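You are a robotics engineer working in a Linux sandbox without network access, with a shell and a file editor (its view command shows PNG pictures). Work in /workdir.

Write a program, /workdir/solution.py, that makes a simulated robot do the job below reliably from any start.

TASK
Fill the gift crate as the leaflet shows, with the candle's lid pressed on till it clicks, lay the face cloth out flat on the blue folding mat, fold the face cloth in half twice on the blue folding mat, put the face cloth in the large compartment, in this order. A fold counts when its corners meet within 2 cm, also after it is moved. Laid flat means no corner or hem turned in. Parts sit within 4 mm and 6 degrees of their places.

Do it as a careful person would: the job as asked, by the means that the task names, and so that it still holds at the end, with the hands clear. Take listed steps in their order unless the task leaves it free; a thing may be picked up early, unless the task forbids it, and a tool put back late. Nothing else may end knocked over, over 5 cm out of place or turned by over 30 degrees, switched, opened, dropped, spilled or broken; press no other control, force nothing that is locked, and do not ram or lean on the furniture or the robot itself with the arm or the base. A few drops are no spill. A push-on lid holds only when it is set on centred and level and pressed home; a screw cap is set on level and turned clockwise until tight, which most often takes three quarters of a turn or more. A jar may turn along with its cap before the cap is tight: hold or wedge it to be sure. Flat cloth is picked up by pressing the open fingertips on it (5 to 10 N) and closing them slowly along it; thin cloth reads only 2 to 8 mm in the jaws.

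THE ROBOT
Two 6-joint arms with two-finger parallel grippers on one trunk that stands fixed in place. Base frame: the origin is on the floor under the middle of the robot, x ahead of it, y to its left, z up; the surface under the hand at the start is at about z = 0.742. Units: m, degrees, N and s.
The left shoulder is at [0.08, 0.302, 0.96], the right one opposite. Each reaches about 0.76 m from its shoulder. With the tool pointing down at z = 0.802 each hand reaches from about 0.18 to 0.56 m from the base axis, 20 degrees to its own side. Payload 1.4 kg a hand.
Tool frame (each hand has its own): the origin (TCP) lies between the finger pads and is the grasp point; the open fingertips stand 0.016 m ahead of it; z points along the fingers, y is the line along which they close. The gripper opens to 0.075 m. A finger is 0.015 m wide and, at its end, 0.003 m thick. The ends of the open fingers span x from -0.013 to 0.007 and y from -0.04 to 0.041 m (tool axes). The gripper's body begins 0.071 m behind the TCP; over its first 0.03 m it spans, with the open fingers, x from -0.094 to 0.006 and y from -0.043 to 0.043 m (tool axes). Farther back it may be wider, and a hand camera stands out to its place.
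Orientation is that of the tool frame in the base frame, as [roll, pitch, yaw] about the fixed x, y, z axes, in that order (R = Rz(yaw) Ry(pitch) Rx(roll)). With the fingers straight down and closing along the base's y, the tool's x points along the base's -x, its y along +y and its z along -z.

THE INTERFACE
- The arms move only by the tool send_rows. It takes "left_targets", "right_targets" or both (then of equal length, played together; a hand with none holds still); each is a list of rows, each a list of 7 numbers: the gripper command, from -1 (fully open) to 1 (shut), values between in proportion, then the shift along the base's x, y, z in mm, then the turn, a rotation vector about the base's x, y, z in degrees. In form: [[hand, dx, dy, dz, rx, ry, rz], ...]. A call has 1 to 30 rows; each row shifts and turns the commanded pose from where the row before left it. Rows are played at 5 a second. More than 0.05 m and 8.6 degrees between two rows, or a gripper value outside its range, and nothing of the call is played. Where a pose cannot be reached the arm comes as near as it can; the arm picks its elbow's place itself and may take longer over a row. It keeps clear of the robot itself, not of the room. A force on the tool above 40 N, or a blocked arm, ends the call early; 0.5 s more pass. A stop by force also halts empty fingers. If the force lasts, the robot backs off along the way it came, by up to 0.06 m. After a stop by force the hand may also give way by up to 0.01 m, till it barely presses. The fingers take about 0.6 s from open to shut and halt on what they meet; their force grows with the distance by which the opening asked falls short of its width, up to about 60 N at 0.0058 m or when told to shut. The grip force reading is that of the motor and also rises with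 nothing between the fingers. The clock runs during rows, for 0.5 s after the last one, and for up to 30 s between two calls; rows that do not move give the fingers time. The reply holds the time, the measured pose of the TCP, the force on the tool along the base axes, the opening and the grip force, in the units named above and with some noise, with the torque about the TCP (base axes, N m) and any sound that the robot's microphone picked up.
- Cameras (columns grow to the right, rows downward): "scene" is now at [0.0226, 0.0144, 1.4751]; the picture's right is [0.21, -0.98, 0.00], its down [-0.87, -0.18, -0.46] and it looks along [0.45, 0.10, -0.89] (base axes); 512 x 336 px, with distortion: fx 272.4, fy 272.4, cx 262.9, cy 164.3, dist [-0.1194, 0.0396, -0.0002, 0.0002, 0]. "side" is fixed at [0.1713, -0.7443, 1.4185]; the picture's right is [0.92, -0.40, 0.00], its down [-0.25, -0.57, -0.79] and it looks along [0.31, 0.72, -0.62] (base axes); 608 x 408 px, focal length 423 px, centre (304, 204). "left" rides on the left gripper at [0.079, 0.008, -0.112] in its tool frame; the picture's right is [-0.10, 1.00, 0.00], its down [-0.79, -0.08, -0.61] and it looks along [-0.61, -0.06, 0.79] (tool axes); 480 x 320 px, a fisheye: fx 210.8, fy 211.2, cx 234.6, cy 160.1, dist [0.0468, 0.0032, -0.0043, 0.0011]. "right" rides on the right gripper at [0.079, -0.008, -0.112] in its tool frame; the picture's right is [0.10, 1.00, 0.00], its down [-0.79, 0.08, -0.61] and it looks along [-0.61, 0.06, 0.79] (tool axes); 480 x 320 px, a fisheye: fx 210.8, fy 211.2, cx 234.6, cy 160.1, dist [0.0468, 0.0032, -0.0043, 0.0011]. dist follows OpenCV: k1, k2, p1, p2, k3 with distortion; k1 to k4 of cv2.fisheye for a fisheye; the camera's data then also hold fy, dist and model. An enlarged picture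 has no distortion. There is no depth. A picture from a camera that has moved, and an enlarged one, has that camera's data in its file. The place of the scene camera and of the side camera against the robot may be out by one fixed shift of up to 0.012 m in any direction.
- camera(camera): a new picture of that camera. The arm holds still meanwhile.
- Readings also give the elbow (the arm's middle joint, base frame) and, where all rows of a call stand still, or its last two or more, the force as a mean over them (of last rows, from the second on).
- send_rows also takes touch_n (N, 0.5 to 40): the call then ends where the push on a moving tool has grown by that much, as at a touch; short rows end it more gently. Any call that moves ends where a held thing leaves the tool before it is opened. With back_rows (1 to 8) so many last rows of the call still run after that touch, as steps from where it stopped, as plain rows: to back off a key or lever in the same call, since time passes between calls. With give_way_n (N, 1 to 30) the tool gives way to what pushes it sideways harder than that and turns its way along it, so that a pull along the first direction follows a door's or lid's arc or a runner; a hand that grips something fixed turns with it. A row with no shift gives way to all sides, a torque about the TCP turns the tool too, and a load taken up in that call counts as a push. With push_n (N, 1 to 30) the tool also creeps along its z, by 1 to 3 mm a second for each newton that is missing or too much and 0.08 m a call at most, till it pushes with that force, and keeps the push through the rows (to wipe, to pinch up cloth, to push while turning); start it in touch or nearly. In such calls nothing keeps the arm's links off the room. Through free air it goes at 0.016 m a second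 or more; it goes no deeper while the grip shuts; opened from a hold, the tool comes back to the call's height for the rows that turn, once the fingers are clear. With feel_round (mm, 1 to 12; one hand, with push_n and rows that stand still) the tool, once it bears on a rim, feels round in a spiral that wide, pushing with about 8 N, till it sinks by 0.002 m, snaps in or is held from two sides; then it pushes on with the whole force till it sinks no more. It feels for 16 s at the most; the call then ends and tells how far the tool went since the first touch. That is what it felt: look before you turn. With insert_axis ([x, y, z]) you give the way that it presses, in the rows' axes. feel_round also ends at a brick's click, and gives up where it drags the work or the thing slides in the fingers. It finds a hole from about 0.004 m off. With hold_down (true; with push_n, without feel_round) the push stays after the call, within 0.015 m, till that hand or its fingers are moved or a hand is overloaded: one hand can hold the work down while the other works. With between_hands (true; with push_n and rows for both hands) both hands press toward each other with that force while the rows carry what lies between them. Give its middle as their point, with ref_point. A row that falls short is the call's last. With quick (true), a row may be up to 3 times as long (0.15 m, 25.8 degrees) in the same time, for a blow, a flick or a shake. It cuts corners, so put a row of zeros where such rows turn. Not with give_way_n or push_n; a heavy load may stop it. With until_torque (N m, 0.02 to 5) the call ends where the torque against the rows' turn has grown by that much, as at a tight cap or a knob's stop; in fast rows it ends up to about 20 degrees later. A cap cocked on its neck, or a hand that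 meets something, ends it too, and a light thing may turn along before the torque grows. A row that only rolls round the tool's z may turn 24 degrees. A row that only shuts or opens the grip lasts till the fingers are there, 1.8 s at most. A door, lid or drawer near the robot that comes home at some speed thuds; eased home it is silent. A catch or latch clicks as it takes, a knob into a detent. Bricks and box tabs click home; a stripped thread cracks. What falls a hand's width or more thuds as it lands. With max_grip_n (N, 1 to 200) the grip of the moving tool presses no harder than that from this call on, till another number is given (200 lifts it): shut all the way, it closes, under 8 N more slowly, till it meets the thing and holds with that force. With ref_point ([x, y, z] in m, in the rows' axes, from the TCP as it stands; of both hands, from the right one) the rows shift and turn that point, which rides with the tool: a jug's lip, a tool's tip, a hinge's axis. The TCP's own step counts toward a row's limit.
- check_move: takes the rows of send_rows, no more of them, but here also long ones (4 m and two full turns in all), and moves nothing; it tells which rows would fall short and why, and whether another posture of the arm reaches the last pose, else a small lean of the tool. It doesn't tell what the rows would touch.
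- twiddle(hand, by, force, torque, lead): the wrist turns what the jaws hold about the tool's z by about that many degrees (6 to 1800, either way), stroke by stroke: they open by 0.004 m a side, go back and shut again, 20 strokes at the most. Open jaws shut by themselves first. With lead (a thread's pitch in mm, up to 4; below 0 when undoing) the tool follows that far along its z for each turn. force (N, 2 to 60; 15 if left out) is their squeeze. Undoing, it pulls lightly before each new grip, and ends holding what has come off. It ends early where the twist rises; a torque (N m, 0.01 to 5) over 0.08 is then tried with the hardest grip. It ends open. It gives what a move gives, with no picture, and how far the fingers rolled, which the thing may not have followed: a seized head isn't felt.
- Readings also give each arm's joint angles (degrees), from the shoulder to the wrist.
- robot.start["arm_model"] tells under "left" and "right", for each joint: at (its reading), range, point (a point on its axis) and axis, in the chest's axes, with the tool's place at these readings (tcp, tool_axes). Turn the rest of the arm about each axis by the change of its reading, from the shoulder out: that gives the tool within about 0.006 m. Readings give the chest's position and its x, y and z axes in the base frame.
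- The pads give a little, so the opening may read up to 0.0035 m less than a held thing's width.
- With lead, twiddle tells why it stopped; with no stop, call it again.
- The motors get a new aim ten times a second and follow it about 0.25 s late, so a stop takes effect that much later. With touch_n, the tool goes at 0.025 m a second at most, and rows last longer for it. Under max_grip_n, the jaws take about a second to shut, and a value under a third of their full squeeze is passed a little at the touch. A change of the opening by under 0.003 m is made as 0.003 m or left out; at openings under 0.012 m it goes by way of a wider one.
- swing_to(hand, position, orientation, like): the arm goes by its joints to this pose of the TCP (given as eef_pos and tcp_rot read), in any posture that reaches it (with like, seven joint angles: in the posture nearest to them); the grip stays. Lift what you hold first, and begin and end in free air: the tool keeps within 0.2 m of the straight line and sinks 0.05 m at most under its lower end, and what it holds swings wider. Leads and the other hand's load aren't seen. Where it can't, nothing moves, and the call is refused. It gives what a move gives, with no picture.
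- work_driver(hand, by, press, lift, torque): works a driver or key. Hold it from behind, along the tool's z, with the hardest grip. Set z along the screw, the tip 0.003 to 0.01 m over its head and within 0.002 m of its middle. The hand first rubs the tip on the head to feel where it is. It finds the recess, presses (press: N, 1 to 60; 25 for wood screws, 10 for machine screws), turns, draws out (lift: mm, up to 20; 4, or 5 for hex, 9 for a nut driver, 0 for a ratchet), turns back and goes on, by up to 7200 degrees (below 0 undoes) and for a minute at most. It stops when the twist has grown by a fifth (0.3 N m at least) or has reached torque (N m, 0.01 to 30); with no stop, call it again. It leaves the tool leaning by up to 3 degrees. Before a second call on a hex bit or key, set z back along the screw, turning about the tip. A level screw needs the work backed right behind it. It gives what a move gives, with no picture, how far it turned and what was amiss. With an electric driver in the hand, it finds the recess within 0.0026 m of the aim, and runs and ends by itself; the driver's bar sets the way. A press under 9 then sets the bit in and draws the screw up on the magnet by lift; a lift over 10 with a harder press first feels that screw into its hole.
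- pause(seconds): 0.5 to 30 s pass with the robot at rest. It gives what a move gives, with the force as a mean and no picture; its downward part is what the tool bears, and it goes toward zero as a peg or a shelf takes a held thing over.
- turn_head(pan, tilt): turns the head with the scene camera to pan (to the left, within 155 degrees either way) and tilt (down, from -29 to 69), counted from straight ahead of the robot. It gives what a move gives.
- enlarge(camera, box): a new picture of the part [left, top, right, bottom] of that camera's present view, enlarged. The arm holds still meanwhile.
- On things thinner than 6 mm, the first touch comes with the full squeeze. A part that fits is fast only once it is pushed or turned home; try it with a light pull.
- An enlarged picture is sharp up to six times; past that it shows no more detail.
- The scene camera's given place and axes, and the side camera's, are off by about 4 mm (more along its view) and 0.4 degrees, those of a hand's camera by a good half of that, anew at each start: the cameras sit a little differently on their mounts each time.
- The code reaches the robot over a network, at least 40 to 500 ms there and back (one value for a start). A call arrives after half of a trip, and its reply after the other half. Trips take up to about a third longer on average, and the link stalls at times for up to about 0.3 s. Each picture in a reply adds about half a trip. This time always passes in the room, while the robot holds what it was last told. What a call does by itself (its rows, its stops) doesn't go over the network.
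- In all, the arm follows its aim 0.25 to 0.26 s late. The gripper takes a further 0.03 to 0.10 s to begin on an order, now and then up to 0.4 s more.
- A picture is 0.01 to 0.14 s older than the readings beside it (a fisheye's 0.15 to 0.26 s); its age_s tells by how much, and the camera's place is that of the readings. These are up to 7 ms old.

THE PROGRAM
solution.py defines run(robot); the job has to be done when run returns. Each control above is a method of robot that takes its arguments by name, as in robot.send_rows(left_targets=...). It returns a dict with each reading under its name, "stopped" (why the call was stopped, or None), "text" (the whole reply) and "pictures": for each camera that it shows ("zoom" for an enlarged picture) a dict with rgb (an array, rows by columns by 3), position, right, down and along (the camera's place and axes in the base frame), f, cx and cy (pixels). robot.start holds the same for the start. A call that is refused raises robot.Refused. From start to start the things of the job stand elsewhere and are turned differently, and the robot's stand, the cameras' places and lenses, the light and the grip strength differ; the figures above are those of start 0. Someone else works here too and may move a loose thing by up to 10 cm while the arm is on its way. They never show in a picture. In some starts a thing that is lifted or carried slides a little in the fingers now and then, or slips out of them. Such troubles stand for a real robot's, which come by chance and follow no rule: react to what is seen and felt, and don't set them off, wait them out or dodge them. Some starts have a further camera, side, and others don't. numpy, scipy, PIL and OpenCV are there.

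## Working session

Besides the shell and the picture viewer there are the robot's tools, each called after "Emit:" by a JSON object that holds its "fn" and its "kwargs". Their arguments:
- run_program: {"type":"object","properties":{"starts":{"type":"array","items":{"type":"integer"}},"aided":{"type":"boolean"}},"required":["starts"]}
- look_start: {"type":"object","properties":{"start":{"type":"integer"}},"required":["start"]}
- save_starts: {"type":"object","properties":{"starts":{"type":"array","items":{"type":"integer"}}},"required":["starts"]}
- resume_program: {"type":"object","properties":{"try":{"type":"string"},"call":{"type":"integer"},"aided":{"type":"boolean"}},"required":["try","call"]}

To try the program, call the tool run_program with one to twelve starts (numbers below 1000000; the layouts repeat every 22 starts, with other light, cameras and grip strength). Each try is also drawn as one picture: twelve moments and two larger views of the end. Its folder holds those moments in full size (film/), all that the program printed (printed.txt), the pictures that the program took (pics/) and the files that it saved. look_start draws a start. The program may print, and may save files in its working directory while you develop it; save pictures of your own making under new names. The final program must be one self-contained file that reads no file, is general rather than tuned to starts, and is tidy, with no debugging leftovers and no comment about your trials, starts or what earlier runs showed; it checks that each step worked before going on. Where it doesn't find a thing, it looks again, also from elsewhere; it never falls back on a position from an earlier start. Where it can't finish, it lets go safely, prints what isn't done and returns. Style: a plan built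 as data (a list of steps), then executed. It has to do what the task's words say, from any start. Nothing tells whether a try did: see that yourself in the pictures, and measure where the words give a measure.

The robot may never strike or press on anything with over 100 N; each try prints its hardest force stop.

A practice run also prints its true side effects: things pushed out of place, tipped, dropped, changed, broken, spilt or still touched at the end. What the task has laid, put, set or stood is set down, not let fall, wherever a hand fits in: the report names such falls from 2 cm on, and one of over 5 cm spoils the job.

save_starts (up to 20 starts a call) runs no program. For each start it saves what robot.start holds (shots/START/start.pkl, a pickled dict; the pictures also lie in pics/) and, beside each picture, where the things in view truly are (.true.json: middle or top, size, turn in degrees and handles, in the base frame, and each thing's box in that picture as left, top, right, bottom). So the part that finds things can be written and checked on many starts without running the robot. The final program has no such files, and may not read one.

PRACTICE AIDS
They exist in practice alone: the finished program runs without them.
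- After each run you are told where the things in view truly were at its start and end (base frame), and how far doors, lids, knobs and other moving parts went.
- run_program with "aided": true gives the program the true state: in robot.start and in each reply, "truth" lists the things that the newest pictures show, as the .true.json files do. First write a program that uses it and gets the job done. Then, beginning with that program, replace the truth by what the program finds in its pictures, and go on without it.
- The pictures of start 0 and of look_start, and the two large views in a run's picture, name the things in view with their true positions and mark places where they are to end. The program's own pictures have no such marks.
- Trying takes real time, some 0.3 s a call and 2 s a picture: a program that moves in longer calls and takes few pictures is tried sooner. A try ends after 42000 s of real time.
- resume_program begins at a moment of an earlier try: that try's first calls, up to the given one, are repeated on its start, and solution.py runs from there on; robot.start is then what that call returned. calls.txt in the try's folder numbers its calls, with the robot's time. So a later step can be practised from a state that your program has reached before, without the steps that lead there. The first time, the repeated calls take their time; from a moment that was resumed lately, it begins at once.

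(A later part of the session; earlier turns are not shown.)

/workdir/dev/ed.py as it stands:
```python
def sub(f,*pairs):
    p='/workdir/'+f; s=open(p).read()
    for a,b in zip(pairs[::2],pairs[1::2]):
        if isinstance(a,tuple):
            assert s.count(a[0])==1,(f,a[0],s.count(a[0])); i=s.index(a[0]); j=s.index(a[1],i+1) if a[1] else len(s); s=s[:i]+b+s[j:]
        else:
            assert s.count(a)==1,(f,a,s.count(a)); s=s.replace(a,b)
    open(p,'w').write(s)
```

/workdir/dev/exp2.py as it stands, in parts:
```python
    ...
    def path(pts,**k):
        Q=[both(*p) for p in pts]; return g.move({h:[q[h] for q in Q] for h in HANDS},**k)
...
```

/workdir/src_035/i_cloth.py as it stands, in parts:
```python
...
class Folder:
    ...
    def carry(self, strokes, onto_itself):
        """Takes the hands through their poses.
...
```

```bash
cd /workdir; cat src/d_rig.py src/f_bench.py src/j_main.py
```

```text
# ---------------------------------------------------------------- the robot

FULL_OPENING = 0.075

# how far friction keeps each motor behind its command, and how far the play in its gears keeps the link behind that
FRICTION_LAG = np.radians([0.07, 0.3, 0.22, 0.62, 0.45, 0.55])
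GEAR_PLAY = np.radians([0.14, 0.11, 0.06, 0.05, 0.10, 0.09])


def read_pose(reply, hand):
    roll, pitch, yaw = reply[hand + "_tcp_rot"]
    return Pose(reply[hand + "_eef_pos"], about(UP, yaw) @ about(EY, pitch) @ about(EX, roll))


class Arm:
    """One arm: its readings, its standing command, its load, and the map from readings to true poses.

    The map has zero errors of the joints, sag of the pitch joints under the hand's weight,
    a shift of the arm's base, and the seat of the hand camera.
    """

    PRIOR = np.r_[np.radians([0.7, 0.7, 0.7, 4, 1.5, 4]), 0.01, 0.01, 0.04,
                  [0.015] * 3, [0.004] * 3, np.radians([0.3] * 3)]
    USUAL = np.r_[np.zeros(8), 0.055, np.zeros(9)]

    def __init__(self, hand, start):
        self.hand = hand
        self.chain = Chain(start["arm_model"][hand], np.array(start["chest position"]))
        self.update(start)
        self.sense = np.zeros(6, int)
        self.friction = FRICTION_LAG.copy()
        self.restart(self.reading, adrift=False)
        self.width = FULL_OPENING
        self.load = self.held = None
        self.lens = View(start["pictures"][hand])
        self.nominal_mount = self.reading.inv() @ self.lens.reported
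        self.errors = self.USUAL.copy()
        self.sightings = []

    def update(self, reply):
        self.reading = read_pose(reply, self.hand)
        self.opening = reply[self.hand + "_opening"]
        self.force = np.array(reply.get(self.hand + "_mean force", reply[self.hand + "_wrist_force"]))

    def restart(self, command, adrift):
        """Takes the robot's standing command to be this pose; adrift, that is only roughly so."""
        self.command, self.adrift = command, adrift
        self.wanted = self.chain.inverse(command)[0] - self.sense * GEAR_PLAY

    def _bend(self, q, errors):
        pose, points, axes = self.chain.frames(q)
        levers = np.cross(axes[1:4], pose((-0.04, 0, -0.13)) - points[1:4]) @ -UP
        return errors[:6] + np.r_[0, errors[6:9] * (levers - (0.35, 0.25, 0.07)), 0, 0]

    def _true(self, q, errors):
        return self.chain.forward(q + self._bend(q, errors)).shifted(errors[9:12])

    def pose_at(self, q):
        """The true pose of the tool at these joint angles."""
        return self._true(q, self.errors)

    def joints_for(self, pose):
        """Joint angles that bring the tool truly to the pose, or near it, and the margin left in degrees."""
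        q, margin = self.chain.inverse(pose.shifted(-self.errors[9:12]), self.errors[:6])
        return self.chain.clip(q + self.errors[:6] - self._bend(q, self.errors)), margin

    def margin(self, poses):
        return self.chain.inverse(poses.shifted(-self.errors[9:12]), self.errors[:6])[1]

    def swing(self, a, b):
        """The most that a joint turns between two true poses, in degrees."""
        return np.degrees(np.abs(self.joints_for(a)[0] - self.joints_for(b)[0]).max())

    @property
    def joints(self):
        return self.chain.inverse(self.reading)[0] - self.sense * GEAR_PLAY

    @property
    def lag(self):
        return self.chain.inverse(self.command)[0] - self.chain.inverse(self.reading)[0]

    @property
    def pose(self):
        return self.pose_at(self.joints)

    @property
    def aim(self):
        return self.pose_at(self.wanted)

    @property
    def camera(self):
        return self.pose @ self.nominal_mount.nudged(self.errors[12:])

    def learn(self, camera):
        """Refits the map with the camera's true pose at the present readings."""
        self.sightings.append((self.joints, camera))
        noise = np.repeat([0.0004, np.radians(0.09)], 3)

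        def misfit(errors):
            back = self.nominal_mount.nudged(errors[12:]).inv()
            return np.concatenate([self._true(q, errors).twist_to(seen @ back) / noise for q, seen in self.sightings])

        self.errors = solve(misfit, self.PRIOR, self.errors, spread=6.0, rounds=3, usual=self.USUAL)

    def commands_for(self, poses):
        """Commands that take the tool through the true poses: each joint's leads it by its friction and play."""
        commands, reached = [], self.joints
        for pose in poses:
            self.wanted = self.joints_for(pose)[0]
            step = self.wanted - reached
            moving = (step * self.sense > 0) | (np.abs(step) > 0.2 * (FRICTION_LAG + GEAR_PLAY))
            self.sense = np.where(moving, np.sign(step), self.sense).astype(int)
            reached = np.where(moving, self.wanted, reached)
            commands.append(self.chain.forward(self.chain.clip(self.wanted + self.sense * (self.friction + GEAR_PLAY))))
        return commands


class Rig:
    """Moves the arms to true poses and takes pictures with known camera poses."""

    def __init__(self, robot):
        self.robot = robot
        self.arms = {hand: Arm(hand, robot.start) for hand in HANDS}
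        self.head = View(robot.start["pictures"]["scene"])
        self.head_seat = Pose()
        self.reply = robot.start
        self.snapped = False
        self.gains = dict.fromkeys(("scene",) + HANDS, 1.0)

    def call(self, control, **arguments):
        try:
            reply = getattr(self.robot, control)(**arguments)
        except self.robot.Refused as refusal:
            raise Failed(f"the robot refused {control}: {refusal}") from None
        if "left_eef_pos" in reply:
            self.reply = reply
            self.snapped |= "snap" in reply["text"] or "click" in reply["text"]
            for arm in self.arms.values():
                arm.update(reply)
        return reply

    def turn_head(self, pan, tilt):
        self.call("turn_head", pan=float(pan), tilt=float(tilt))
        self.head = self.look("scene")
        return self.head

    def balance(self, camera, view, table_points):
        gains = view.white_balance(table_points)
        view.tint(gains)
        self.gains[camera] = self.gains[camera] * gains

    def place_camera(self, camera, view):
        view.pose = view.reported @ self.head_seat if camera == "scene" else self.arms[camera].camera
        return view

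    def look(self, camera, at=None, margin=0.0):
        """A picture of the camera's whole view, or an enlarged one of the points `at` with a margin."""
        arm = self.arms.get(camera)
        if at is None:
            picture = self.call("camera", camera=camera)["pictures"][camera]
        else:
            lens, at = self.place_camera(camera, arm.lens if arm else self.head), np.atleast_2d(at)
            pixels, pad = lens.project(at), (margin * lens.focal[0] / norm(at - lens.pose.p))[:, None]
            low = np.clip((pixels - pad).min(0), 0, lens.size - 30)
            high = np.clip((pixels + pad).max(0), low + 30, lens.size)
            picture = self.call("enlarge", camera=camera, box=[int(x) for x in (*low, *high)])["pictures"]["zoom"]
        view = View(picture, self.gains[camera])
        if arm:
            arm.reading = view.reported @ arm.nominal_mount.inv()
        return self.place_camera(camera, view)

    def play(self, commands, rest=0, widths=None, **options):
        """Sends each hand through a list of motor poses, its jaws going evenly to `widths`, then rests some rows.

        Returns why it stopped early, if it did.
        """
        rows = {}
        for hand, poses in commands.items():
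            arm = self.arms[hand]
            ramp = np.linspace(arm.width, (widths or {}).get(hand, arm.width), len(poses) + 1)[1:]
            arm.width = (widths or {}).get(hand, arm.width)
            grips = np.clip(1 - 2 * np.r_[ramp, [arm.width] * rest] / FULL_OPENING, -1, 1)
            steps = [np.r_[(b.p - a.p) * 1000, np.degrees(rotvec(b.R @ a.R.T))]
                     for a, b in zip([arm.command] + poses, poses)] + [np.zeros(6)] * rest
            rows[hand + "_targets"] = np.c_[grips, steps]
        pieces = 1 + np.max([(norm(r[:, 1:4]) / 49, norm(r[:, 4:]) / 8.5) for r in rows.values()], (0, 1)).astype(int)
        rows = {key: np.repeat(np.c_[r[:, 0], r[:, 1:] / pieces[:, None]], pieces, 0).tolist() for key, r in rows.items()}
        for first in range(0, pieces.sum(), 30):
            reply = self.call("send_rows", **{key: r[first:first + 30] for key, r in rows.items()}, **options)
            stopped = reply["stopped"] or ("out of reach" if "out of reach" in reply["text"] else None)
            if stopped or "push_n" in options:
                for hand in commands:
                    self.arms[hand].restart(self.arms[hand].reading, adrift=True)
                return stopped
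        for hand, poses in commands.items():
            if poses:
                self.arms[hand].command = poses[-1]
        return None

    def move(self, paths, speed=0.23, ease=0, rows=1, **options):
        """Moves the hands together through their lists of true poses; returns why it stopped early, if it did.

        The end is drawn out over `ease` more rows, since joints that stop at speed swing past their aim and stick.
        """
        paths = {hand: [self.arms[hand].aim] + (path if isinstance(path, list) else [path])
                 for hand, path in paths.items()}
        poses = {hand: path[:1] for hand, path in paths.items()}
        for leg in range(1, max(len(path) for path in paths.values())):
            ends = {hand: (path[min(leg - 1, len(path) - 1)], path[min(leg, len(path) - 1)])
                    for hand, path in paths.items()}
            count = int(np.ceil(max(max(norm(b.p - a.p) / (0.2 * speed), a.angle_to(b) / min(8, 50 * speed),
                                        self.arms[hand].swing(a, b) / (80 * speed), rows) for hand, (a, b) in ends.items())))
            for hand, (a, b) in ends.items():
                poses[hand] += [a.toward(b, i / count) for i in range(1, count + 1)]
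        for way in poses.values() if ease else ():
            end = way[-1]
            for i in range(max(1, len(way) - 3), len(way)):
                way[i] = way[i - 1].toward(way[i], 0.7)
            way += [end.toward(way[-1], (i / ease) ** 2.5) for i in reversed(range(ease))]
        return self.play({hand: self.arms[hand].commands_for(way[1:]) for hand, way in poses.items()}, **options)

    def come_to_rest(self, arm):
        """In free air, waits for the joints to catch up. Where they stop tells of their friction and of the command's drift."""
        if (np.abs(arm.lag) > FRICTION_LAG + 0.025).any():
            self.call("pause", seconds=0.7)
        surplus = np.clip(arm.lag - arm.sense * arm.friction, -0.02, 0.02)
        arm.friction += 0.12 * arm.sense * np.clip(surplus, -0.003, 0.003)
        q = arm.chain.inverse(arm.command)[0]
        arm.command = arm.chain.forward(q - 0.3 * surplus) @ arm.chain.forward(q).inv() @ arm.command

    def guide(self, arm, path, speed=0.1, **options):
        """Moves one hand, which must not be stopped on its way."""
        stopped = self.move({arm.hand: path}, speed, **options)
        if stopped:
            raise Failed(f"the {arm.hand} hand was stopped: {stopped}")

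    def take_bearings(self, arm):
        """In free air, fixes a standing command that a stop or a push has left unknown."""
        if arm.adrift:
            hand, before = arm.hand, self.reply
            self.call("swing_to", hand=hand, position=before[hand + "_eef_pos"], orientation=before[hand + "_tcp_rot"],
                      like=before[hand + "_joint angles"])
            arm.restart(read_pose(before, hand), adrift=False)

    def grip(self, widths, rows=1, **options):
        return self.play({hand: [] for hand in widths}, rows, widths, **options)


# ---------------------------------------------------------------- the workplace

PARKED = {hand: Pose((0.26, 0.50 * SIDE[hand], 0.95), attitude(0, 10)) for hand in HANDS}
HEAD_TILT = 54
SURE, LIKELY = 0.68, 0.5

# hand poses for calibration: offset from the mat's middle (y toward the hand's side), inward heading, tilt
CALIBRATION = (((-0.02, 0.16, 0.14), 40, 10), ((0.06, 0.16, 0.12), 0, 25), ((0.11, 0.16, 0.12), 35, 35),
               ((0.0, 0.15, 0.12), 95, 15), ((-0.07, 0.15, 0.12), 40, 25))


class Bench:
    """Knows what stands where on the table, and takes the hands about among it."""

    def __init__(self, robot):
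        self.rig = Rig(robot)
        self.arms = self.rig.arms
        self.parts = make_parts()
        self.fixtures = {"trunk": Part("trunk", "", [box((0, 160), 420, (700, 970))], pose=Pose()),
                         "holder": Part("holder", "", [box(45, 25, (0, 17))]),
                         "leaflet": Part("leaflet", "white", [box(3, 210, (0, 300))]),
                         "heap": Part("heap", "cloth", [cylinder(90, (0, 35)), cylinder(60, (0, 55))])}
        self.mat = None

    def things(self, *but):
        return [thing for thing in (*self.parts.values(), *self.fixtures.values())
                if thing.pose is not None and thing not in but]

    def find_mat(self):
        """Finds the mat and fixes the head camera's seat by its grid. Returns points of bare table."""
        rig = self.rig
        rig.move(PARKED)
        table = CHART[100:350:10, 80:620:10].reshape(-1, 3) + TABLE_Z * UP
        for pan in (0, 15, -15):
            whole = rig.turn_head(pan, HEAD_TILT)
            rig.balance("scene", whole, table)
            rough = rough_mat(whole)
            if rough is None:
                continue
            view = rig.look("scene", rough([(x, y, 0) for x in (-0.18, 0.18) for y in (-0.19, 0.19)]))
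            camera = locate_camera(view, rough, 0.015, 1.5)
            if camera is not None:
                seen = view.reported @ camera.inv() @ rough
                self.mat = level(view.on_plane(view.project(seen.p), MAT_Z), seen.yaw)
                rig.head_seat = view.reported.inv() @ self.mat @ rough.inv() @ camera
                self.note_fixtures(rig.place_camera("scene", whole))
                return table[whole.lookup(shrink(whole.mask("table"), 5), whole.project(table))]
        raise Failed("the folding mat is not to be seen")

    def note_fixtures(self, view):
        foot = leaflet_foot(view, self.mat)
        self.fixtures["leaflet"].pose = foot and foot @ Pose(R=about(EY, 15))
        cloth = CHART[largest_blob(shrink(chart_of(view, view.mask("cloth"), TABLE_Z + 0.02), 5))]
        self.fixtures["heap"].pose = level(at_height(cloth.mean(0), TABLE_Z)) if len(cloth) else None

    def calibrate(self):
        """Ties the head camera and both arms to the mat's grid."""
        table = self.find_mat()
        for index, (offset, heading, tilt) in enumerate(CALIBRATION * 2):
            poses = {}
            for hand, arm in self.arms.items():
                pose = Pose(self.mat(np.multiply(offset, (1, SIDE[hand], 1 + index // 5 * 0.3))),
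                            attitude(-heading * SIDE[hand], tilt))
                nearer = stack([pose.shifted(-0.01 * step * EX) for step in range(20)])
                poses[hand] = nearer[np.argmax(arm.margin(nearer) > 5)]
            self.rig.move(poses, ease=4)
            for hand, arm in self.arms.items():
                view = self.rig.look(hand)
                if index == 0:
                    self.rig.balance(hand, view, table)
                camera = locate_camera(view, self.mat)
                if camera is not None:
                    arm.learn(camera)
            if index >= 4 and all(len(arm.sightings) >= 4 for arm in self.arms.values()):
                return
        raise Failed("the hand cameras can't make out the mat's grid")

    def travel(self, targets, widths=None, ease=0):
        """Takes the hands over everything to their targets; a hand with no target is parked."""
        paths = {}
        for hand, arm in self.arms.items():
            target = targets.get(hand, PARKED[hand])
            if hand in targets or norm(target.p - arm.aim.p) > 0.01:
                paths[hand] = plan_way(arm, target, self.things(arm.load))
        stopped = paths and self.rig.move(paths, ease=ease, widths=widths)
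        if stopped:
            raise Failed(f"a hand was stopped on its way: {stopped}")

    def hover(self, arm, pose, width=None):
        """Takes the hand to the pose and lets it come to rest there."""
        self.travel({arm.hand: pose}, {arm.hand: arm.width if width is None else width}, ease=4)
        self.rig.come_to_rest(arm)

    def settle(self, part, pose):
        """Notes the part's pose; what is seated in it goes along."""
        for other in self.parts.values():
            if other.seated_in is part:
                self.settle(other, pose @ part.pose.inv() @ other.pose)
        part.pose = pose

    def close_look(self, part, poses, leeway=None):
        """The best sighting of the part near one of the poses in an enlarged picture from the head."""
        view = self.rig.look("scene", poses[0](part.hull), 0.035)
        leeway = doubt(5, 1, 0, 4 * part.shows_yaw(poses[0])) if leeway is None else leeway
        return best_of(track(view, part, pose, leeway, self.things()) for pose in poses)

    def accept(self, part, sighting, least=LIKELY):
        """Notes where the part is if the sighting is good enough; returns whether it is."""
        good = sighting is not None and sighting.quality > least
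        if good:
            self.settle(part, sighting.pose)
        return good

    def tiles(self, x=0.12):
        return [self.rig.look("scene", self.mat([(x, y + 0.2, 0), (x, y - 0.2, 0), (x + 0.24, y, 0.03), (x - 0.27, y, 0)]))
                for y in (0.38, 0, -0.38)]

    def outlooks(self):
        """Sets of pictures of the table: from the head, from the head turned to each side, and from the hands."""
        self.travel({})
        yield self.tiles() + self.tiles(-0.08)
        yield [self.rig.look("scene")]
        for hand, side in SIDE.items():
            self.travel({hand: Pose((0.36, 0.05 * side, 0.95), attitude(0, 20))})
            self.rig.turn_head(35 * side, HEAD_TILT)
            views = [self.rig.look("scene", (x, 0.58 * side, TABLE_Z), 0.16) for x in (0.35, 0.65)]
            self.rig.turn_head(0, HEAD_TILT)
            yield views
        for heading in (-25, 25):
            self.travel({hand: Pose((0.5, 0.3 * side, 0.93), attitude(heading * side, 10)) for hand, side in SIDE.items()})
            views = [self.rig.look(hand) for hand in HANDS]
            self.travel({})
            yield views

    def find(self, part, *guesses, mistrust=0.0):
        """Looks for the part where it was, then at the guesses and all over the table, any way up. Mistrust makes it look longer."""
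        self.travel({})
        best = part.pose and self.close_look(part, [part.pose])
        if self.accept(part, best, SURE + mistrust):
            return
        best = best_of([best] + [self.close_look(part, [pose]) for pose in guesses])
        for views in self.outlooks():
            rough = filter(None, (spot(view, part, self.things(), upright=part.name == "crate") for view in views))
            best = best_of([best] + [self.close_look(part, half_turns(part, s.pose, False)) for s in rough if s.quality > 0.4])
            if self.accept(part, best, 0.6 + mistrust):
                return
        if not self.accept(part, best):
            raise Failed(f"the {part.name} is not to be seen")

    def survey(self):
        """Brings the poses of the crate and the loose parts up to date, as far as they show from the head."""
        self.travel({})
        views = self.tiles()
        loose = [part for part in self.parts.values() if not part.seated_in]
        # a part that stands behind another shows more surely once the other is known
        for _ in range(2):
            loose = [part for part in loose
                     if not self.accept(part, best_of(spot(view, part, self.things(), upright=True) for view in views), SURE)]
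        for part in loose:
            if part.pose is None:
                self.find(part)
        divider = self.parts["divider"]
        if not divider.seated_in:
            self.fixtures["holder"].pose = divider.pose.at_height(TABLE_Z)


# ---------------------------------------------------------------- the job

GIFTS = ("lip balm", "lotion", "shower gel", "candle", "bath salts")
SETBACKS = 6


@dataclass
class Step:
    """A step of the job. Its action checks its own result; if that fails, the job goes on so many steps back."""
    words: str
    action: callable
    back: int = 0


def make_plan(bench, packer, folder):
    return [
        Step("calibrate the cameras and arms on the folding mat", bench.calibrate),
        Step("find the crate and what goes in it", bench.survey),
        Step("slide the divider into its slots", partial(packer.pack, "divider")),
        Step("lay the cork insert behind the divider", partial(packer.pack, "insert")),
        Step("find the gifts again", bench.survey),
        *(Step(f"stand the {name} in its hole", partial(packer.pack, name)) for name in GIFTS),
        Step("press the lid on the candle till it clicks", partial(packer.pack, "lid")),
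        Step("lay the face cloth out flat on the mat", folder.spread),
        Step("fold the face cloth in half", partial(folder.fold, 1), back=1),
        Step("fold the face cloth in half again", partial(folder.fold, 2), back=2),
        Step("put the face cloth in the large compartment", folder.stow, back=3),
        Step("make sure that the crate is still filled as the leaflet shows", packer.confirm),
    ]


def run(robot):
    bench = Bench(robot)
    packer, folder = Packer(bench), Folder(bench)
    plan, done, setbacks = make_plan(bench, packer, folder), 0, 0
    while done < len(plan) and setbacks < SETBACKS:
        step = plan[done]
        try:
            step.action()
            done += 1
        except Exception as failure:
            print(f"Could not {step.words}: {failure}")
            done, setbacks = done - step.back, setbacks + 1
            try:
                packer.free_hands()
                bench.travel({})
            except Exception as failure:
                print(f"Could not clear the hands: {failure}")
    print("Not done: " + "; ".join(step.words for step in plan[done:]) if done < len(plan) else "All steps are done.")
```

```bash
cd /workdir; cat dev/x.py dev/drops.py dev/x_whole.py dev/stub.py dev/instr.py; cat mock.py dev/mock.py 2>/dev/null
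```

```text
from drops import *
@trial
def run(rec):
    b,k=start(rec); arm_drops(rec,b,{'divider':1},.5); part=b.parts['divider']; k.crate_spot=b.parts['crate'].pose
    try:
        for _ in range(4): k.advance(part)
    except S.Failed as e: rec.log('PRINT',e)
    k.free_hands(); b.travel({}); b.rig.look('scene'); lies(rec,'divider'); save_state(rec,b)
    c=np.array(rec.truth['crate divider']['centre']); b.rig.look('scene',c,.14)
    a=b.arms['right' if c[1]<.05 else 'left']; b.hover(a,S.Pose(S.at_height(c,.87),S.attitude(S.bearing(c-a.chain.base),20)),.07); b.rig.look(a.hand)
"""practice drops: opens the jaws at a random row of a carry"""
from clothlog import *
def arm_drops(rec,b,drops,p=.6,seed=0):
    rng=np.random.default_rng(START+seed); orig=S.Rig.call; seen={}
    def call(rig,control,**k):
        for h,a in rig.arms.items():
            rows=k.get(h+'_targets') if control=='send_rows' else None
            if rows and a.load and drops.get(a.load.name,0)>0 and len(rows)>=7 and np.abs(np.array(rows)[:,1:3].sum(0)).max()>50:
                n=a.load.name
                if b.final(a) or rng.random()<p:
                    drops[n]-=1; i=rng.integers(2,max(3,min(len(rows)-3,16))); g=max(-1,1-2*(a.opening+.007)/.075)
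                    k={key:[list(r) for r in v[:i+3]] if key.endswith('targets') else v for key,v in k.items()}
                    for r in k[h+'_targets'][i:]: r[0]=g
                    orig(rig,control,**k); reply=orig(rig,'send_rows',**{h+'_targets':[[1,0,0,0,0,0,0]]*3})
                    rec.log('DROP',n,h,'row',i,'of',len(rows),'at',a.pose.p.round(3)); return {**reply,'stopped':'the held thing left the tool'}
        return orig(rig,control,**k)
    S.Rig.call=call
def start(rec,seconds=900,troubles=20):
    b=begin(rec,seconds,troubles); k=S.Packer(b); b.final=lambda a:k.carry is not None and k.carry.final
    if rec.start['clock']<1: b.calibrate(); b.survey()
    return b,k
def lies(rec,n):
    t=rec.truth[NAMES[n]]; c=rec.truth['gift crate']['centre']
    rec.log('LIES',n,'rel crate',((np.array(t['centre'])-(c[0],c[1],.74))*1000).round(),'yaw',t['yaw'],'tilt',t['tilt'],t['foot_top_z'])
from clothlog import *
def whole(rec,seconds=900,troubles=9,keep=None,extra=None):
    b=begin(rec,seconds,troubles); say=log_cloth(rec,b,False); B=S.Bench; w=rec.wrap
    if extra: extra(rec,b,say)
    for n in('spread','fold','stow'): w(S.Folder,n,pre=lambda f,*a,n=n:(rec.log(n.upper(),*a),save_state(rec,b)))
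    for n in('by_two_corners','by_top_corners','by_one_corner','by_diagonal','by_tip'): w(S.Folder,n,pre=lambda f,*a,n=n:rec.log(' ',n,*[getattr(k,'__name__',k) for k in a],'len %.0f'%(1000*f.outline.longest_way()[1])))
    w(S.Outline,'fold_error',post=lambda r,*a:rec.log('  fold_error %.1f'%(1000*r)))
    w(S.Packer,'pack',pre=lambda k,n:save_state(rec,b))
    def once(r): S.Bench=B; return b
    if keep:
        mp=S.make_plan; S.make_plan=lambda *a:[mp(*a)[i] for i in keep]
    S.Bench=once; S.run(rec)
CLOTH=(0,1,11,12,13,14)
def extra(rec,b,say):
    force={'f2':START%3!=0,'st':True}; fe=S.Outline.fold_error; F=S.Folder; fo,st=F.fold,F.stow; now=['']
    def err(o,L):
        e=fe(o,L)
        if L==4 and force.get(now[0]): force[now[0]]=False; rec.log('  FORCED'); return .05
        return e
    S.Outline.fold_error=err
    F.fold=lambda f,L:(now.__setitem__(0,'f%d'%L),fo(f,L)); F.stow=lambda f:(now.__setitem__(0,'st'),st(f))
@trial
def run(rec):
    whole(rec,1100,10)
import sys; sys.path.insert(0,'/workdir/dev')
from x import run
"""dev logging by monkeypatching"""
from rig import *
NAMES={'crate':'gift crate','divider':'crate divider','insert':'cork insert','shower gel':'shower gel bottle','lotion':'lotion bottle','lip balm':'lip balm stick','bath salts':'bath salts jar','candle':'travel candle','lid':'candle lid'}
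def instrument(S,rec,ctx):
    log=rec.log; S.print=lambda *a:log('PRINT',*a); tf=open('tracks.pkl','wb')
    mm=lambda v:(np.asarray(v)*1000).round(1)
    def verr(part,pose):
        t=rec.truth.get(NAMES[part.name]); b=ctx.get('bench')
        if t is None or b is None: return ''
        off=np.array(rec.truth['blue folding mat']['top']); p=b.mat.local(pose(part.middle))+off
        y='' if part.round else ' yaw %.1f'%S.wrap(pose.yaw-b.mat.yaw-t['yaw']-90*(part.name=='crate'),180)
        return 'err %s%s lean %.1f/%s'%(mm(p-t['centre']),y,pose.lean,t['tilt'])
    tr=S.track
    def track(view,part,guess,unc,others=()):
        s=tr(view,part,guess,unc,others)
        if not ctx.get('quiet'):
            log('   track',part.name,'q %.2f'%s.quality,'moved',mm(s.pose(part.middle)-guess(part.middle)),'%.1f°'%guess.angle_to(s.pose),verr(part,s.pose))
            pickle.dump(dict(n=getattr(view,'n',None),cam=getattr(view,'cam',None),gains=getattr(view,'g',1),view=(view.pose.p,view.pose.R),part=part.name,guess=(guess.p,guess.R),unc=unc,pose=(s.pose.p,s.pose.R),q=s.quality,others={o.name:(o.pose.p,o.pose.R) for o in others if o.pose is not None}),tf); tf.flush()
        return s
    S.track=track
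    sp=S.spot
    def spot(view,part,others,upright):
        ctx['quiet']=1; s=sp(view,part,others,upright); ctx['quiet']=0
        if s and s.quality>.4: log('   spot',part.name,'q %.2f'%s.quality,verr(part,s.pose))
        return s
    S.spot=spot
    def safe(hook,*a,**k):
        try: hook and hook(*a,**k)
        except Exception as e: log('HOOKERR',repr(e))
    def wrapm(cls,name,pre=None,post=None):
        f=getattr(cls,name)
        def g(self,*a,**k):
            safe(pre,self,*a,**k)
            r=f(self,*a,**k)
            safe(post,r,self,*a,**k)
            return r
        setattr(cls,name,g)
    def tag(v,self,camera,*a,**k): v.n=rec.n; v.cam=camera; v.g=self.gains[camera]
    wrapm(S.Rig,'look',post=tag)
    def st(r,self,arm,pose,*a,**k):
        pose=pose[-1] if isinstance(pose,list) else pose
        log('   guide',arm.hand[0],'z %.4f off'%pose.p[2],mm(arm.pose.p-pose.p),np.degrees(S.rotvec(arm.pose.R@pose.R.T)).round(1),'F',arm.force.round(),'o',arm.opening)
    wrapm(S.Rig,'guide',post=st)
    wrapm(S.Rig,'grip',post=lambda r,self,w,*a,**k:log('   grip',{h:(round(float(x),4),self.arms[h].opening,self.reply.get(h+'_grasp_force')) for h,x in w.items()}))
    def lag(r,self,t,*a,**k):
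        for h in t: a=self.arms[h]; log('   travel',h[0],t[h].p.round(3),'m %.1f'%a.margin(t[h]),'lag',np.degrees(a.chain.inverse(a.command)[0]-a.chain.inverse(a.reading)[0]).round(2),'o',a.opening)
    wrapm(S.Bench,'travel',post=lag)
    def att(T): return 'hd %.0f tilt %.0f'%(S.bearing(np.cross(T.R[:,1],S.UP)),np.degrees(np.arctan2(-T.R[2,0],-T.R[2,2])))
    wrapm(S.Packer,'pick',pre=lambda self,part,c:log(' PICK',part.name,c.arm.hand,att(part.pose@c.grip),'->',att(c.place@c.grip),'tip',mm(c.hold.tool(S.TIP)),'w',c.hold.width,'final',c.final))
    for n in('seat','set_down','free_hands','let_go','press'): wrapm(S.Packer,n,pre=lambda *a,n=n,**k:log(' '+n.upper()))
    def rel(r,self,arm,place,lee,host=None):
        if host: o=self.goal(arm.load).inv()@arm.load.pose; log('   rel',mm(self.goal(arm.load).R@o.p),'lean %.1f'%o.lean,'' if arm.load.round else 'yaw %.1f'%S.wrap(o.yaw,180))
    wrapm(S.Packer,'sight',post=rel)
    wrapm(S.Rig,'come_to_rest',pre=lambda self,a:print(a.hand[0],*a.sense,*np.degrees(a.lag).round(3),*np.degrees(a.sense*a.friction).round(3),*mm(a.pose.p-a.aim.p),file=open('lags.txt','a')))
    wrapm(S.Bench,'find',pre=lambda self,p,*a,**k:log(' FIND',p.name))
    wrapm(S.Packer,'pack',pre=lambda self,n:log('PACK',n),post=lambda r,self,n:log('HOME',n,mm((self.goal(self.parts[n]).inv()@self.parts[n].pose).p),{k:v for k,v in rec.truth.get(NAMES[n],{}).items() if k not in('name','size','box')}))
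    ps=S.plan_slide
    def plan_slide(part,*a):
        r=ps(part,*a)
        if r: log(' SLIDE',part.name,r[0].hand,mm(part.pose.local(r[1](S.TIP))),r[1].R[:,2].round(2),mm(r[2]),'to',r[3].p.round(3),round(r[3].yaw))
        return r
    S.plan_slide=plan_slide
    return wrapm
"""kinematic dry run with perfect perception"""
import sys; sys.path.insert(0,'/workdir/dev')
from instr import *
import json
from scipy.spatial.transform import Rotation as Rot
def layout(i):
    T={}
    for f in glob.glob(f'/workdir/shots/{i}/pics/*.true.json'):
        for t in json.load(open(f))['things']: T[t['name']]=t
    return T
class Mock:
    Refused=RuntimeError
    def __init__(s,S,i,verbose):
        s.S=S; s.start=pickle.load(open(f'/workdir/shots/{i}/start.pkl','rb')); s.n=0; s.clock=0; s.truth={}; s.v=verbose; s.i=i
        s.P={h:S.read_pose(s.start,h) for h in S.HANDS}; s.o={h:.075 for h in S.HANDS}; s.stop={h:0 for h in S.HANDS}; s.worst=1
    def log(s,*a):
        t=' '.join(str(x) for x in a)
        if s.v or any(k in t for k in('SLIDE','PRINT','HIT')): print(s.i,'[%d %.0f]'%(s.n,s.clock),t)
    def reply(s):
        r=dict(stopped=None,text=s.__dict__.pop('snd',''),pictures={})
        for h,P in s.P.items(): r.update({h+'_eef_pos':P.p,h+'_tcp_rot':Rot.from_matrix(P.R).as_euler('xyz',True),h+'_opening':s.o[h],h+'_wrist_force':[0,0,0],h+'_joint angles':0})
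        return r
    def send_rows(s,**k):
        S=s.S; s.n+=1
        for h in S.HANDS:
            for r in k.get(h+'_targets',[]):
                assert S.norm(np.array(r[1:4]))<=50 and S.norm(np.array(r[4:]))<=8.6,r
                s.P[h]=S.Pose(s.P[h].p+np.array(r[1:4])/1000,S.rotation(np.radians(r[4:]))@s.P[h].R); s.o[h]=max((1-r[0])*.0375,s.stop[h])
                a=s.b.arms[h]; T=a.pose_at(a.chain.inverse(s.P[h])[0])
                for t in s.b.things(a.load):
                    f,b=S.hand_clearance(a,S.stack([T]),s.o[h],[t]); l=S.gaps_to([t],(T@a.held)(a.load.hull),0).min() if a.load and t.name!=S.FITS[a.load.name].host and t.name not in('holder','candle') else 1
                    if min(f[0]+.007*(s.o[h]<.001),b[0],l)<-.0025: s.log('HIT',h,t.name,f,b,l)
        s.clock+=.5+.2*max(len(k.get(h+'_targets',[])) for h in S.HANDS)
        if 'push_n' in k: s.snd='heard: snap'
        if 'feel_round' in k: s.P['right']=s.P['right'].raised(-.008)
        return s.reply()
    def swing_to(s,**k): return s.reply()
    pause=swing_to
def dry(i,verbose=False,shift=0):
    S=load(); T=layout(i); m=Mock(S,i,verbose); b=m.b=S.Bench(m); os.chdir('/tmp')
    for a in b.arms.values(): a.errors[9]=shift/1000; a.errors[3]=np.radians(shift/4.4)
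    S.GEAR_PLAY[:]=0
    for a in b.arms.values(): a.friction*=0
    S.track=lambda v,p,g,u,o=():S.Sighting(g,1.,100)
    S.Rig.look=lambda *a,**k:types.SimpleNamespace(pose=S.Pose())
    w=instrument(S,m,{}); b.mat=S.level(T['blue folding mat']['top'])
    w(S.Packer,'pick',pre=lambda self,p,c:m.stop.__setitem__(c.arm.hand,c.hold.width))
    w(S.Packer,'let_go',post=lambda r,self,a:m.stop.__setitem__(a.hand,0))
    for n,p in b.parts.items(): t=T[NAMES[n]]; p.pose=S.level(S.at_height(t['centre'],t['foot_top_z'][0]),t['yaw']+90*(n=='crate'))
    b.fixtures['holder'].pose=b.parts['divider'].pose.at_height(.74); b.fixtures['heap'].pose=S.level(S.at_height(T['face cloth']['centre'],.74))
    b.fixtures['leaflet'].pose=S.level(b.mat([.29+.08*(i==19),0,0]))@S.Pose(R=S.about(S.EY,15))
    b.rig.move(S.PARKED); k=S.Packer(b); t=time.process_time()
    try:
        for n in('divider','insert','lip balm','lotion','shower gel','candle','bath salts','lid'): k.pack(n)
    except S.Failed as e: print('FAILED',e)
    print(i,'clock %.0f cpu %.1f'%(m.clock,time.process_time()-t))
if __name__=='__main__':
    if len(sys.argv)>2: dry(int(sys.argv[2]),True,float(sys.argv[1]))
    else:
        for i in eval(os.environ.get('L','range(22)')): dry(i,False,float(sys.argv[1]))
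```

```bash
cd /workdir; cat dev/rig.py; sed -n 1,40p dev/clothlog.py; grep -n "0.0075" src/i_cloth.py; df -h /workdir | tail -1; ls runs | wc -l
```

```text
"""dev helpers: load src as one module, record calls, replay them"""
import os
for k in('OMP_NUM_THREADS','OPENBLAS_NUM_THREADS'): os.environ[k]='1'
import glob,sys,types,pickle,time,traceback,numpy as np,cv2
np.set_printoptions(precision=4,suppress=True,linewidth=200)
def load(src='/workdir/src'):
    m=types.ModuleType('sol'); sys.modules['sol']=m
    for f in sorted(glob.glob(src+'/*.py')): exec(compile(open(f).read(),f,'exec'),m.__dict__)
    return m
def pack(r):
    r=dict(r); r['pictures']={k:{**p,'rgb':cv2.imencode('.png',p['rgb'],[cv2.IMWRITE_PNG_COMPRESSION,1])[1]} for k,p in r['pictures'].items()}; return r
def unpack(r):
    r=dict(r); r['pictures']={k:{**p,'rgb':cv2.imdecode(p['rgb'],1)} for k,p in r['pictures'].items()}; return r
class Rec:
    def __init__(s,robot):
        s.r=robot; s.start=robot.start; s.Refused=robot.Refused; s.n=0; s.clock=s.start.get('clock',0); s.truth={}
        s.f=open('calls.pkl','wb'); s.t=open('log.txt','w'); s.t0=time.time(); s._save('start',{},s.start)
    def _save(s,name,k,r):
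        for t in r.get('truth',[]): s.truth[t['name']]=t
        pickle.dump((name,k,{**pack(r),'n':s.n}),s.f); s.f.flush()
    def log(s,*a): print(f'[{s.n} {s.clock:.0f}s]',*a,file=s.t,flush=True)
    def __getattr__(s,name):
        if name.startswith('__'): raise AttributeError(name)
        def f(**k):
            r=getattr(s.r,name)(**k); s.n+=1; s.clock=r.get('clock',s.clock); s._save(name,k,r)
            extra=[l for l in r['text'].split('\n') if not l.startswith(('left_','right_','clock','chest','head','left joints','right joints','taken','stops so far','stopped in')) and 'times; it' not in l]
            if r['stopped'] or extra: s.log('  !',name,r['stopped'],extra)
            return r
        return f
def calls(d):
    f=open(d+'/calls.pkl','rb'); o=[]
    while True:
        try: o.append(pickle.load(f))
        except Exception: return o
def guarded(fn):
    def run(robot):
        rec=Rec(robot)
        try: fn(rec)
        except Exception: rec.log(traceback.format_exc()); print('EXC',traceback.format_exc()[-200:])
        rec.log('END wall %.0f cpu %.0f'%(time.time()-rec.t0,time.process_time()))
    return run

class Replay:
    """stands in for Rec, answering from a recording"""
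    def __init__(s,d):
        s.C=calls(d); s.n=0; s.truth={}; s.start=s._get(); s.Refused=RuntimeError; s.clock=0
    def _get(s):
        r=unpack(s.C[s.n][2])
        for t in r.get('truth',[]): s.truth[t['name']]=t
        return r
    def log(s,*a): pass
    def __getattr__(s,name):
        if name.startswith('__'): raise AttributeError(name)
        def f(**k):
            s.n+=1; assert s.C[s.n][0]==name,(s.n,name,s.C[s.n][0]); return s._get()
        return f
def checkpoint(rec,g,extra,name=None):
    r=g.robot; g.robot=None
    pickle.dump((g,extra,rec.truth,rec.n),open(name or 'state_%d.pkl'%rec.n,'wb')); g.robot=r; rec.log('CHECKPOINT',rec.n)
def restore(rec):
    """finds the checkpoint whose readings match robot.start"""
    best=None
    for f in glob.glob('/workdir/runs/*/state_*.pkl'):
        d=os.path.dirname(f); n=int(f.split('_')[-1][:-4])
        try: t=[float(l.split()[1]) for l in open(d+'/calls.txt') if l.split()[0]==str(n)][0]
        except Exception: continue
        if d.split('start')[-1]!=os.getcwd().split('start')[-1]: continue
        e=abs(t-rec.start['clock'])
        if best is None or e<best[0]: best=(e,f)
    g,extra,truth,n=pickle.load(open(best[1],'rb')); g.robot=rec; rec.n=n; rec.truth={**truth,**rec.truth}; rec.log('restored',best)
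    return g,extra
from job import *
def log_cloth(rec,b,peek=True):
    w=rec.wrap; log=rec.log; mm=lambda v:(np.asarray(v)*1000).round().astype(int).tolist(); of=open('outlines.pkl','wb')
    def say(tag):
        t=rec.truth['face cloth']; log(' CLOTH',tag,mm(np.array(t['own_corners'])-rec.truth['blue folding mat']['top']),'top',round(1000*(t['top_z']-.742)),'open',t['lies_open'])
    def looked(o,f,layers=1):
        o=f.outline; say('look'); q=o.quad(); pickle.dump((rec.n,o.points,b.rig.gains['scene'],(b.rig.head_seat.p,b.rig.head_seat.R),(b.mat.p,b.mat.R)),of); of.flush()
        log('  quad',[mm(b.mat.local(q[k].point)[:2]) for k in(('near','left'),('near','right'),('far','right'),('far','left'))],'area %.2f'%o.openness,'corners',[(*mm(b.mat.local(c.point)[:2]),round(float(c.flaw),1)) for c in o.corners if c.flaw<3.5])
    w(S.Folder,'look',post=looked)
    def desc(s):
        def att(T):
            y=T.R[:,1]*np.sign(s.poses[0].R[:,1]@-s.nip.inward); return '%d/%d/%d'%(bearing(y),np.degrees(np.arcsin(y[2])),np.degrees(np.arctan2(-T.R[2,0],-T.R[2,2])))
        return '%s %.1f %s %s > %s %s'%(s.arm.hand[0],s.cost,mm(b.mat.local(s.nip.anchor)[:2]),att(s.poses[0]),mm(b.mat.local(s.poses[-1](TIP))),att(s.poses[-1])) if s.cost<np.inf else s.arm.hand[0]+' NO@%d'%(len(s.poses)-1)
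    w(S.Folder,'perform',pre=lambda f,ss,**k:log('PERFORM',' | '.join(map(desc,ss))))
    w(S.Outline,'shift_in',post=lambda r,*a:log('  shift',None if r is None else mm(r[:2])))
    def hands(tag,pic):
        def f(*a,**k):
            ss=[x for x in a if isinstance(x,(tuple,list))][-1]
            log('  '+tag,' | '.join('%s o %.1f F %s tip %s'%(s.arm.hand[0],s.arm.opening*1000,s.arm.force.round(),mm(b.mat.local(s.arm.pose(TIP)))) for s in ss))
            if pic and peek:
                for s in ss: b.rig.look(s.arm.hand,s.arm.pose(TIP),pic)
                say(tag)
        return f
    w(S.Folder,'pinch',post=hands('pinched',.06)); w(S.Folder,'carry',post=hands('carried',.08))
    w(S.Folder,'line_up',post=hands('lined',.09)); w(S.Folder,'let_go',post=hands('released',.1))
    return say
374:            arc = folding(nip, onto, 40, (0.003 + 0.004 * SIDE[hand], 0.0075, 0))
/dev/vda        252G   39G   43G  48% /
268
```

```bash
cd /workdir; sed -n 1,135p src/b_view.py; cat dev/pics.py dev/show.py; grep -n "hand_gap" -A12 src/i_cloth.py | head -60
```

```text
# ---------------------------------------------------------------- pictures

TABLE_Z = 0.740
MAT_Z = 0.742
MAT_HALF = np.array([0.165, 0.170])
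GRID_PITCH = 0.05
TABLE_GREEN = np.array([0.83, 1.0, 0.87])

# hue and its tolerance in degrees, least and greatest saturation, least brightness
COLOURS = {
    "mat": (214, 14, 0.30, 0.80, 0.15),
    "table": (130, 45, 0.06, 0.33, 0.22),
    "cloth": (345, 18, 0.17, 0.75, 0.18),
    "wood": (33, 12, 0.20, 0.75, 0.20),
    "cork": (27, 11, 0.36, 0.80, 0.12),
    "white": (0, 181, -1.0, 0.20, 0.30),
    "blue": (214, 14, 0.52, 1.00, 0.25),
    "green": (121, 20, 0.32, 0.90, 0.18),
    "orange": (22, 10, 0.58, 1.00, 0.25),
    "purple": (268, 20, 0.27, 0.90, 0.15),
    "gold": (52, 16, 0.40, 1.00, 0.15),
}


def square(size):
    return np.ones((size, size), np.uint8)


def grow(mask, size):
    return cv2.dilate(mask.astype(np.uint8), square(size)) > 0


def shrink(mask, size):
    return cv2.erode(mask.astype(np.uint8), square(size)) > 0


def largest_blob(mask):
    count, labels, stats, _ = cv2.connectedComponentsWithStats(mask.astype(np.uint8))
    return labels == 1 + np.argmax(stats[1:, 4]) if count > 1 else mask > 0


def pixels_of(mask):
    return np.argwhere(mask)[:, ::-1].astype(float)


def thin_out(rows, count):
    return rows[np.random.default_rng(0).permutation(len(rows))[:count]]


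class View:
    """A picture with its lens and the pose of its camera (x right, y down, z ahead)."""

    def __init__(self, picture, gains=1.0):
        self.rgb = picture["rgb"].astype(np.float32) / 255
        self.size = np.array(self.rgb.shape[1::-1])
        self.focal = np.array([picture["f"], picture.get("fy", picture["f"])])
        self.centre = np.array([picture["cx"], picture["cy"]]) - 0.5
        self.lens, self.dist = picture.get("model"), picture.get("dist")
        self.reported = Pose(picture["position"],
                             orthonormal(np.c_[picture["right"], picture["down"], picture["along"]]))
        self.pose = self.reported
        self.tint(gains)

    def tint(self, gains):
        self.rgb = self.rgb * np.float32(gains)
        self.smooth = cv2.GaussianBlur(self.rgb, (0, 0), 0.9)
        self.hsv = cv2.cvtColor(self.smooth, cv2.COLOR_RGB2HSV)
        self.gradients = [cv2.Sobel(self.smooth, -1, dx, 1 - dx, scale=1 / 8) for dx in (1, 0)]
        self.grain = max(0.008, 3 * np.median(norm(self.gradients[0][::4, ::4])))
        dark = (self.hsv[..., 2] < 0.27) & (self.hsv[..., 1] * self.hsv[..., 2] < 0.05)
        self.fingers = grow(shrink(dark, 5), 11)

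    def _stretch(self, r):
        k, s = self.dist, r * r
        if self.lens == "fisheye":
            return 1 + s * (k[0] + s * (k[1] + s * (k[2] + s * k[3])))
        return 1 + s * (k[0] + s * k[1]) if self.lens == "radial" else np.ones_like(r)

    def image_of(self, local):
        """Pixels of points given in the camera's axes."""
        across = norm(local[..., :2])[..., None] + 1e-12
        ahead = local[..., 2:]
        r = np.arctan2(across, ahead) if self.lens == "fisheye" else across / np.maximum(ahead, 1e-3)
        return local[..., :2] / across * r * self._stretch(r) * self.focal + self.centre

    def project(self, points):
        return self.image_of(self.pose.local(points))

    def local_rays(self, pixels):
        flat = (np.asarray(pixels, float) - self.centre) / self.focal
        seen = r = norm(flat)[..., None] + 1e-12
        for _ in range(8 if self.lens else 0):
            r = seen / self._stretch(r)
        angle = r if self.lens == "fisheye" else np.arctan(r)
        return np.concatenate([flat / seen * np.sin(angle), np.cos(angle)], -1)

    def on_plane(self, pixels, z):
        return meet_plane(self.pose, self.local_rays(pixels), z)

    def contains(self, pixels, border=0):
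        return ((pixels >= border) & (pixels <= self.size - 1 - border)).all(-1)

    def lookup(self, image, pixels):
        """The nearest pixel's value, and zero outside the picture."""
        at = np.clip(np.rint(pixels), 0, self.size - 1).astype(int)
        return image[at[..., 1], at[..., 0]] * self.contains(pixels)

    def white_balance(self, table_points):
        """Gains that turn the commonest colour at these points into the table's green."""
        pixels = self.project(table_points)
        at = np.rint(pixels[self.contains(pixels)]).astype(int)
        colours = self.smooth[at[:, 1], at[:, 0]]
        logs = np.log(TABLE_GREEN / colours[colours.min(1) > 0.2])
        logs -= logs.mean(1, keepdims=True)
        alike = max(cKDTree(logs).query_ball_point(logs, 0.03), key=len)
        return np.exp(np.median(logs[alike], 0))

    def mask(self, colour):
        hue, tolerance, least, most, darkest = COLOURS[colour]
        h, s, v = cv2.split(self.hsv)
        return (np.abs(wrap(h - hue)) < tolerance) & (s > least) & (s <= most) & (v > darkest)


def meet_plane(camera, local_rays, z):
    rays = local_rays @ camera.R.T
    return camera.p + rays * ((z - camera.p[2]) / np.minimum(rays[..., 2:], -0.03))


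def solve(residuals, scale, start=None, spread=1.0, rounds=8, usual=0.0):
    """Least squares that discounts residuals beyond `spread`; a parameter `scale` off `usual` costs one unit."""
    scale = np.asarray(scale, float)
    eye = np.eye(len(scale))
    x = np.zeros(len(scale)) if start is None else (start - usual) / scale
"""a Bench rebuilt from the pictures of a run without calls.pkl"""
from job import *
import json
def pic(d,n):
    f=glob.glob('/workdir/runs/%s/pics/%03d_*.png'%(d,n))[0] if isinstance(n,int) else '/workdir/runs/%s/pics/%s.png'%(d,n)
    return {**json.load(open(f[:-3]+'json')),'rgb':cv2.imread(f)[...,::-1].copy()}
class Stub:
    Refused=RuntimeError
    def __init__(s,d): s.d=d; s.q=[3,4]; s.start=pickle.load(open('/workdir/shots/%d/start.pkl'%(int(d.split('start')[1])%22),'rb'))
    def __getattr__(s,name):
        def f(**k):
            if name in('camera','enlarge'): p=pic(s.d,s.q.pop(0)); return {'pictures':{'zoom':p,k['camera']:p}}
            return {'stopped':None,'text':''}
        return f
def bench_of(d):
    r=Stub(d); b=Bench(r); b.find_mat(); return b,r
# show.py rundir out cols scale calls(e.g. 5-20,33)
import sys; sys.path.insert(0,'/workdir/dev')
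from rig import *
def sheet(ims,out,cols,w=512,h=340):
    M=np.zeros((h*((len(ims)+cols-1)//cols),w*cols,3),np.uint8)
    for k,(n,im) in enumerate(ims):
        s=min(w/im.shape[1],h/im.shape[0]); im=cv2.resize(im,(int(im.shape[1]*s),int(im.shape[0]*s)),interpolation=cv2.INTER_AREA if s<1 else cv2.INTER_CUBIC)
        cv2.putText(im,str(n),(3,14),0,.5,(255,255,255),3);cv2.putText(im,str(n),(3,14),0,.5,(255,0,0),1)
        M[k//cols*h:k//cols*h+im.shape[0],k%cols*w:k%cols*w+im.shape[1]]=im
    cv2.imwrite(out,M[...,::-1])
if __name__=='__main__':
    cols=int(sys.argv[1]); sc=float(sys.argv[2]); ims=[]
    for a in sys.argv[3:]:
        d,sel=(a+':1-9999').split(':')[:2]; C=calls('/workdir/runs/'+d.replace('_','_start'))
        for part in sel.split(','):
            x=[int(v) for v in part.split('-')]
            for j,c in enumerate(C):
                i=c[2].get('n',j)
                if x[0]<=i<=x[-1]:
                    for k,p in unpack(c[2])['pictures'].items(): ims.append((f'{d} #{i}',p['rgb']))
    sheet(ims,'/workdir/view/a.png',cols,int(512*sc),int(340*sc)); print(len(ims))
113:def hand_gap(strokes):
114-    """How near the two hands come to each other, as the robot reckons it."""
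115-    left, right = (stack([s.arm.chain.forward(s.arm.joints_for(pose)[0]) for pose in s.poses])(HAND_BALLS[s.arm.hand][0]) for s in strokes)
116-    return (norm(left[:, :, None] - right[:, None]) - HAND_BALLS["left"][1][:, None] - HAND_BALLS["right"][1]).min()
117-
118-
119-def both_hands(stroke):
120-    """Of the strokes that each hand can make with its pinch turned this way or that, the cheapest two that leave room."""
121-    stroke = cache(stroke)
122-    best = [cheapest(stroke(hand, turn) for turn in TURNS[:5]) for hand in HANDS]
123:    if not feasible(best) or hand_gap(best) > 0.037:
124-        return best
125-    pairs = filter(feasible, product(*([stroke(hand, turn) for turn in TURNS] for hand in HANDS)))
126:    return next((pair for pair in sorted(pairs, key=lambda pair: pair[0].cost + pair[1].cost) if hand_gap(pair) > 0.045), [])
127-
128-
129-class Folder:
130-    """Spreads, folds and stows the face cloth."""
131-
132-    def __init__(self, bench):
133-        self.bench, self.rig, self.arms = bench, bench.rig, bench.arms
134-        self.crate = bench.parts["crate"]
135-        self.outline, self.near_misses, self.balked = None, 0, False
136-
137-    def spread(self):
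138-        self.look(1)
```

```bash
cd /workdir; cat dev/job.py; python3 - <<'E'
import sys; sys.path.insert(0,'dev')
from ed import sub
sub('src/i_cloth.py','(0.003 + 0.004 * SIDE[hand], 0.0075, 0)','(0.003 + 0.004 * SIDE[hand], 0.0062, 0)')
sub('dev/drops.py','if b.final(a) or','if FINAL[0]() or','b.final=lambda a:k.carry is not None and k.carry.final','FINAL[:]=[lambda:k.carry is not None and k.carry.final]','def arm_drops','FINAL=[]\ndef arm_drops')
E
cat dev/drops.py | head -5; cat solution.py
```

```text
from instr import *
S=load(); globals().update({k:v for k,v in S.__dict__.items() if not k.startswith('__')})
START=int(os.getcwd().split('start')[-1]) if 'start' in os.getcwd() else 0
class Quit(BaseException): pass
def save_state(rec,b,extra=None):
    r=b.rig.robot; b.rig.robot=None
    pickle.dump((b,extra,rec.truth,rec.n),open('state_%d.pkl'%rec.n,'wb')); b.rig.robot=r; rec.log('CHECKPOINT',rec.n)
def begin(rec,seconds=1e9,troubles=99):
    ctx={}; w=instrument(S,rec,ctx); t0=rec.clock; n=[0]
    def pr(*a):
        rec.log('PRINT',*a); n[0]+=1
        if n[0]>troubles: raise Quit
    S.print=pr
    def guard(*a,**k):
        if rec.clock-t0>seconds: raise Quit
    w(S.Rig,'call',pre=guard)
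    if rec.start['clock']>1:
        b,extra=restore(rec); del b.robot; b.rig.robot=rec
    else: b=S.Bench(rec)
    ctx['bench']=b; rec.wrap=w; return b
def trial(fn):
    def f(rec):
        try: fn(rec)
        except Quit: rec.log('QUIT')
    return guarded(f)
ORDER=('divider','insert','lip balm','lotion','shower gel','candle','bath salts','lid')
"""practice drops: opens the jaws at a random row of a carry"""
from clothlog import *
FINAL=[]
def arm_drops(rec,b,drops,p=.6,seed=0):
    rng=np.random.default_rng(START+seed); orig=S.Rig.call; seen={}
import sys; sys.path.insert(0,'/workdir/dev')
from x import run
```

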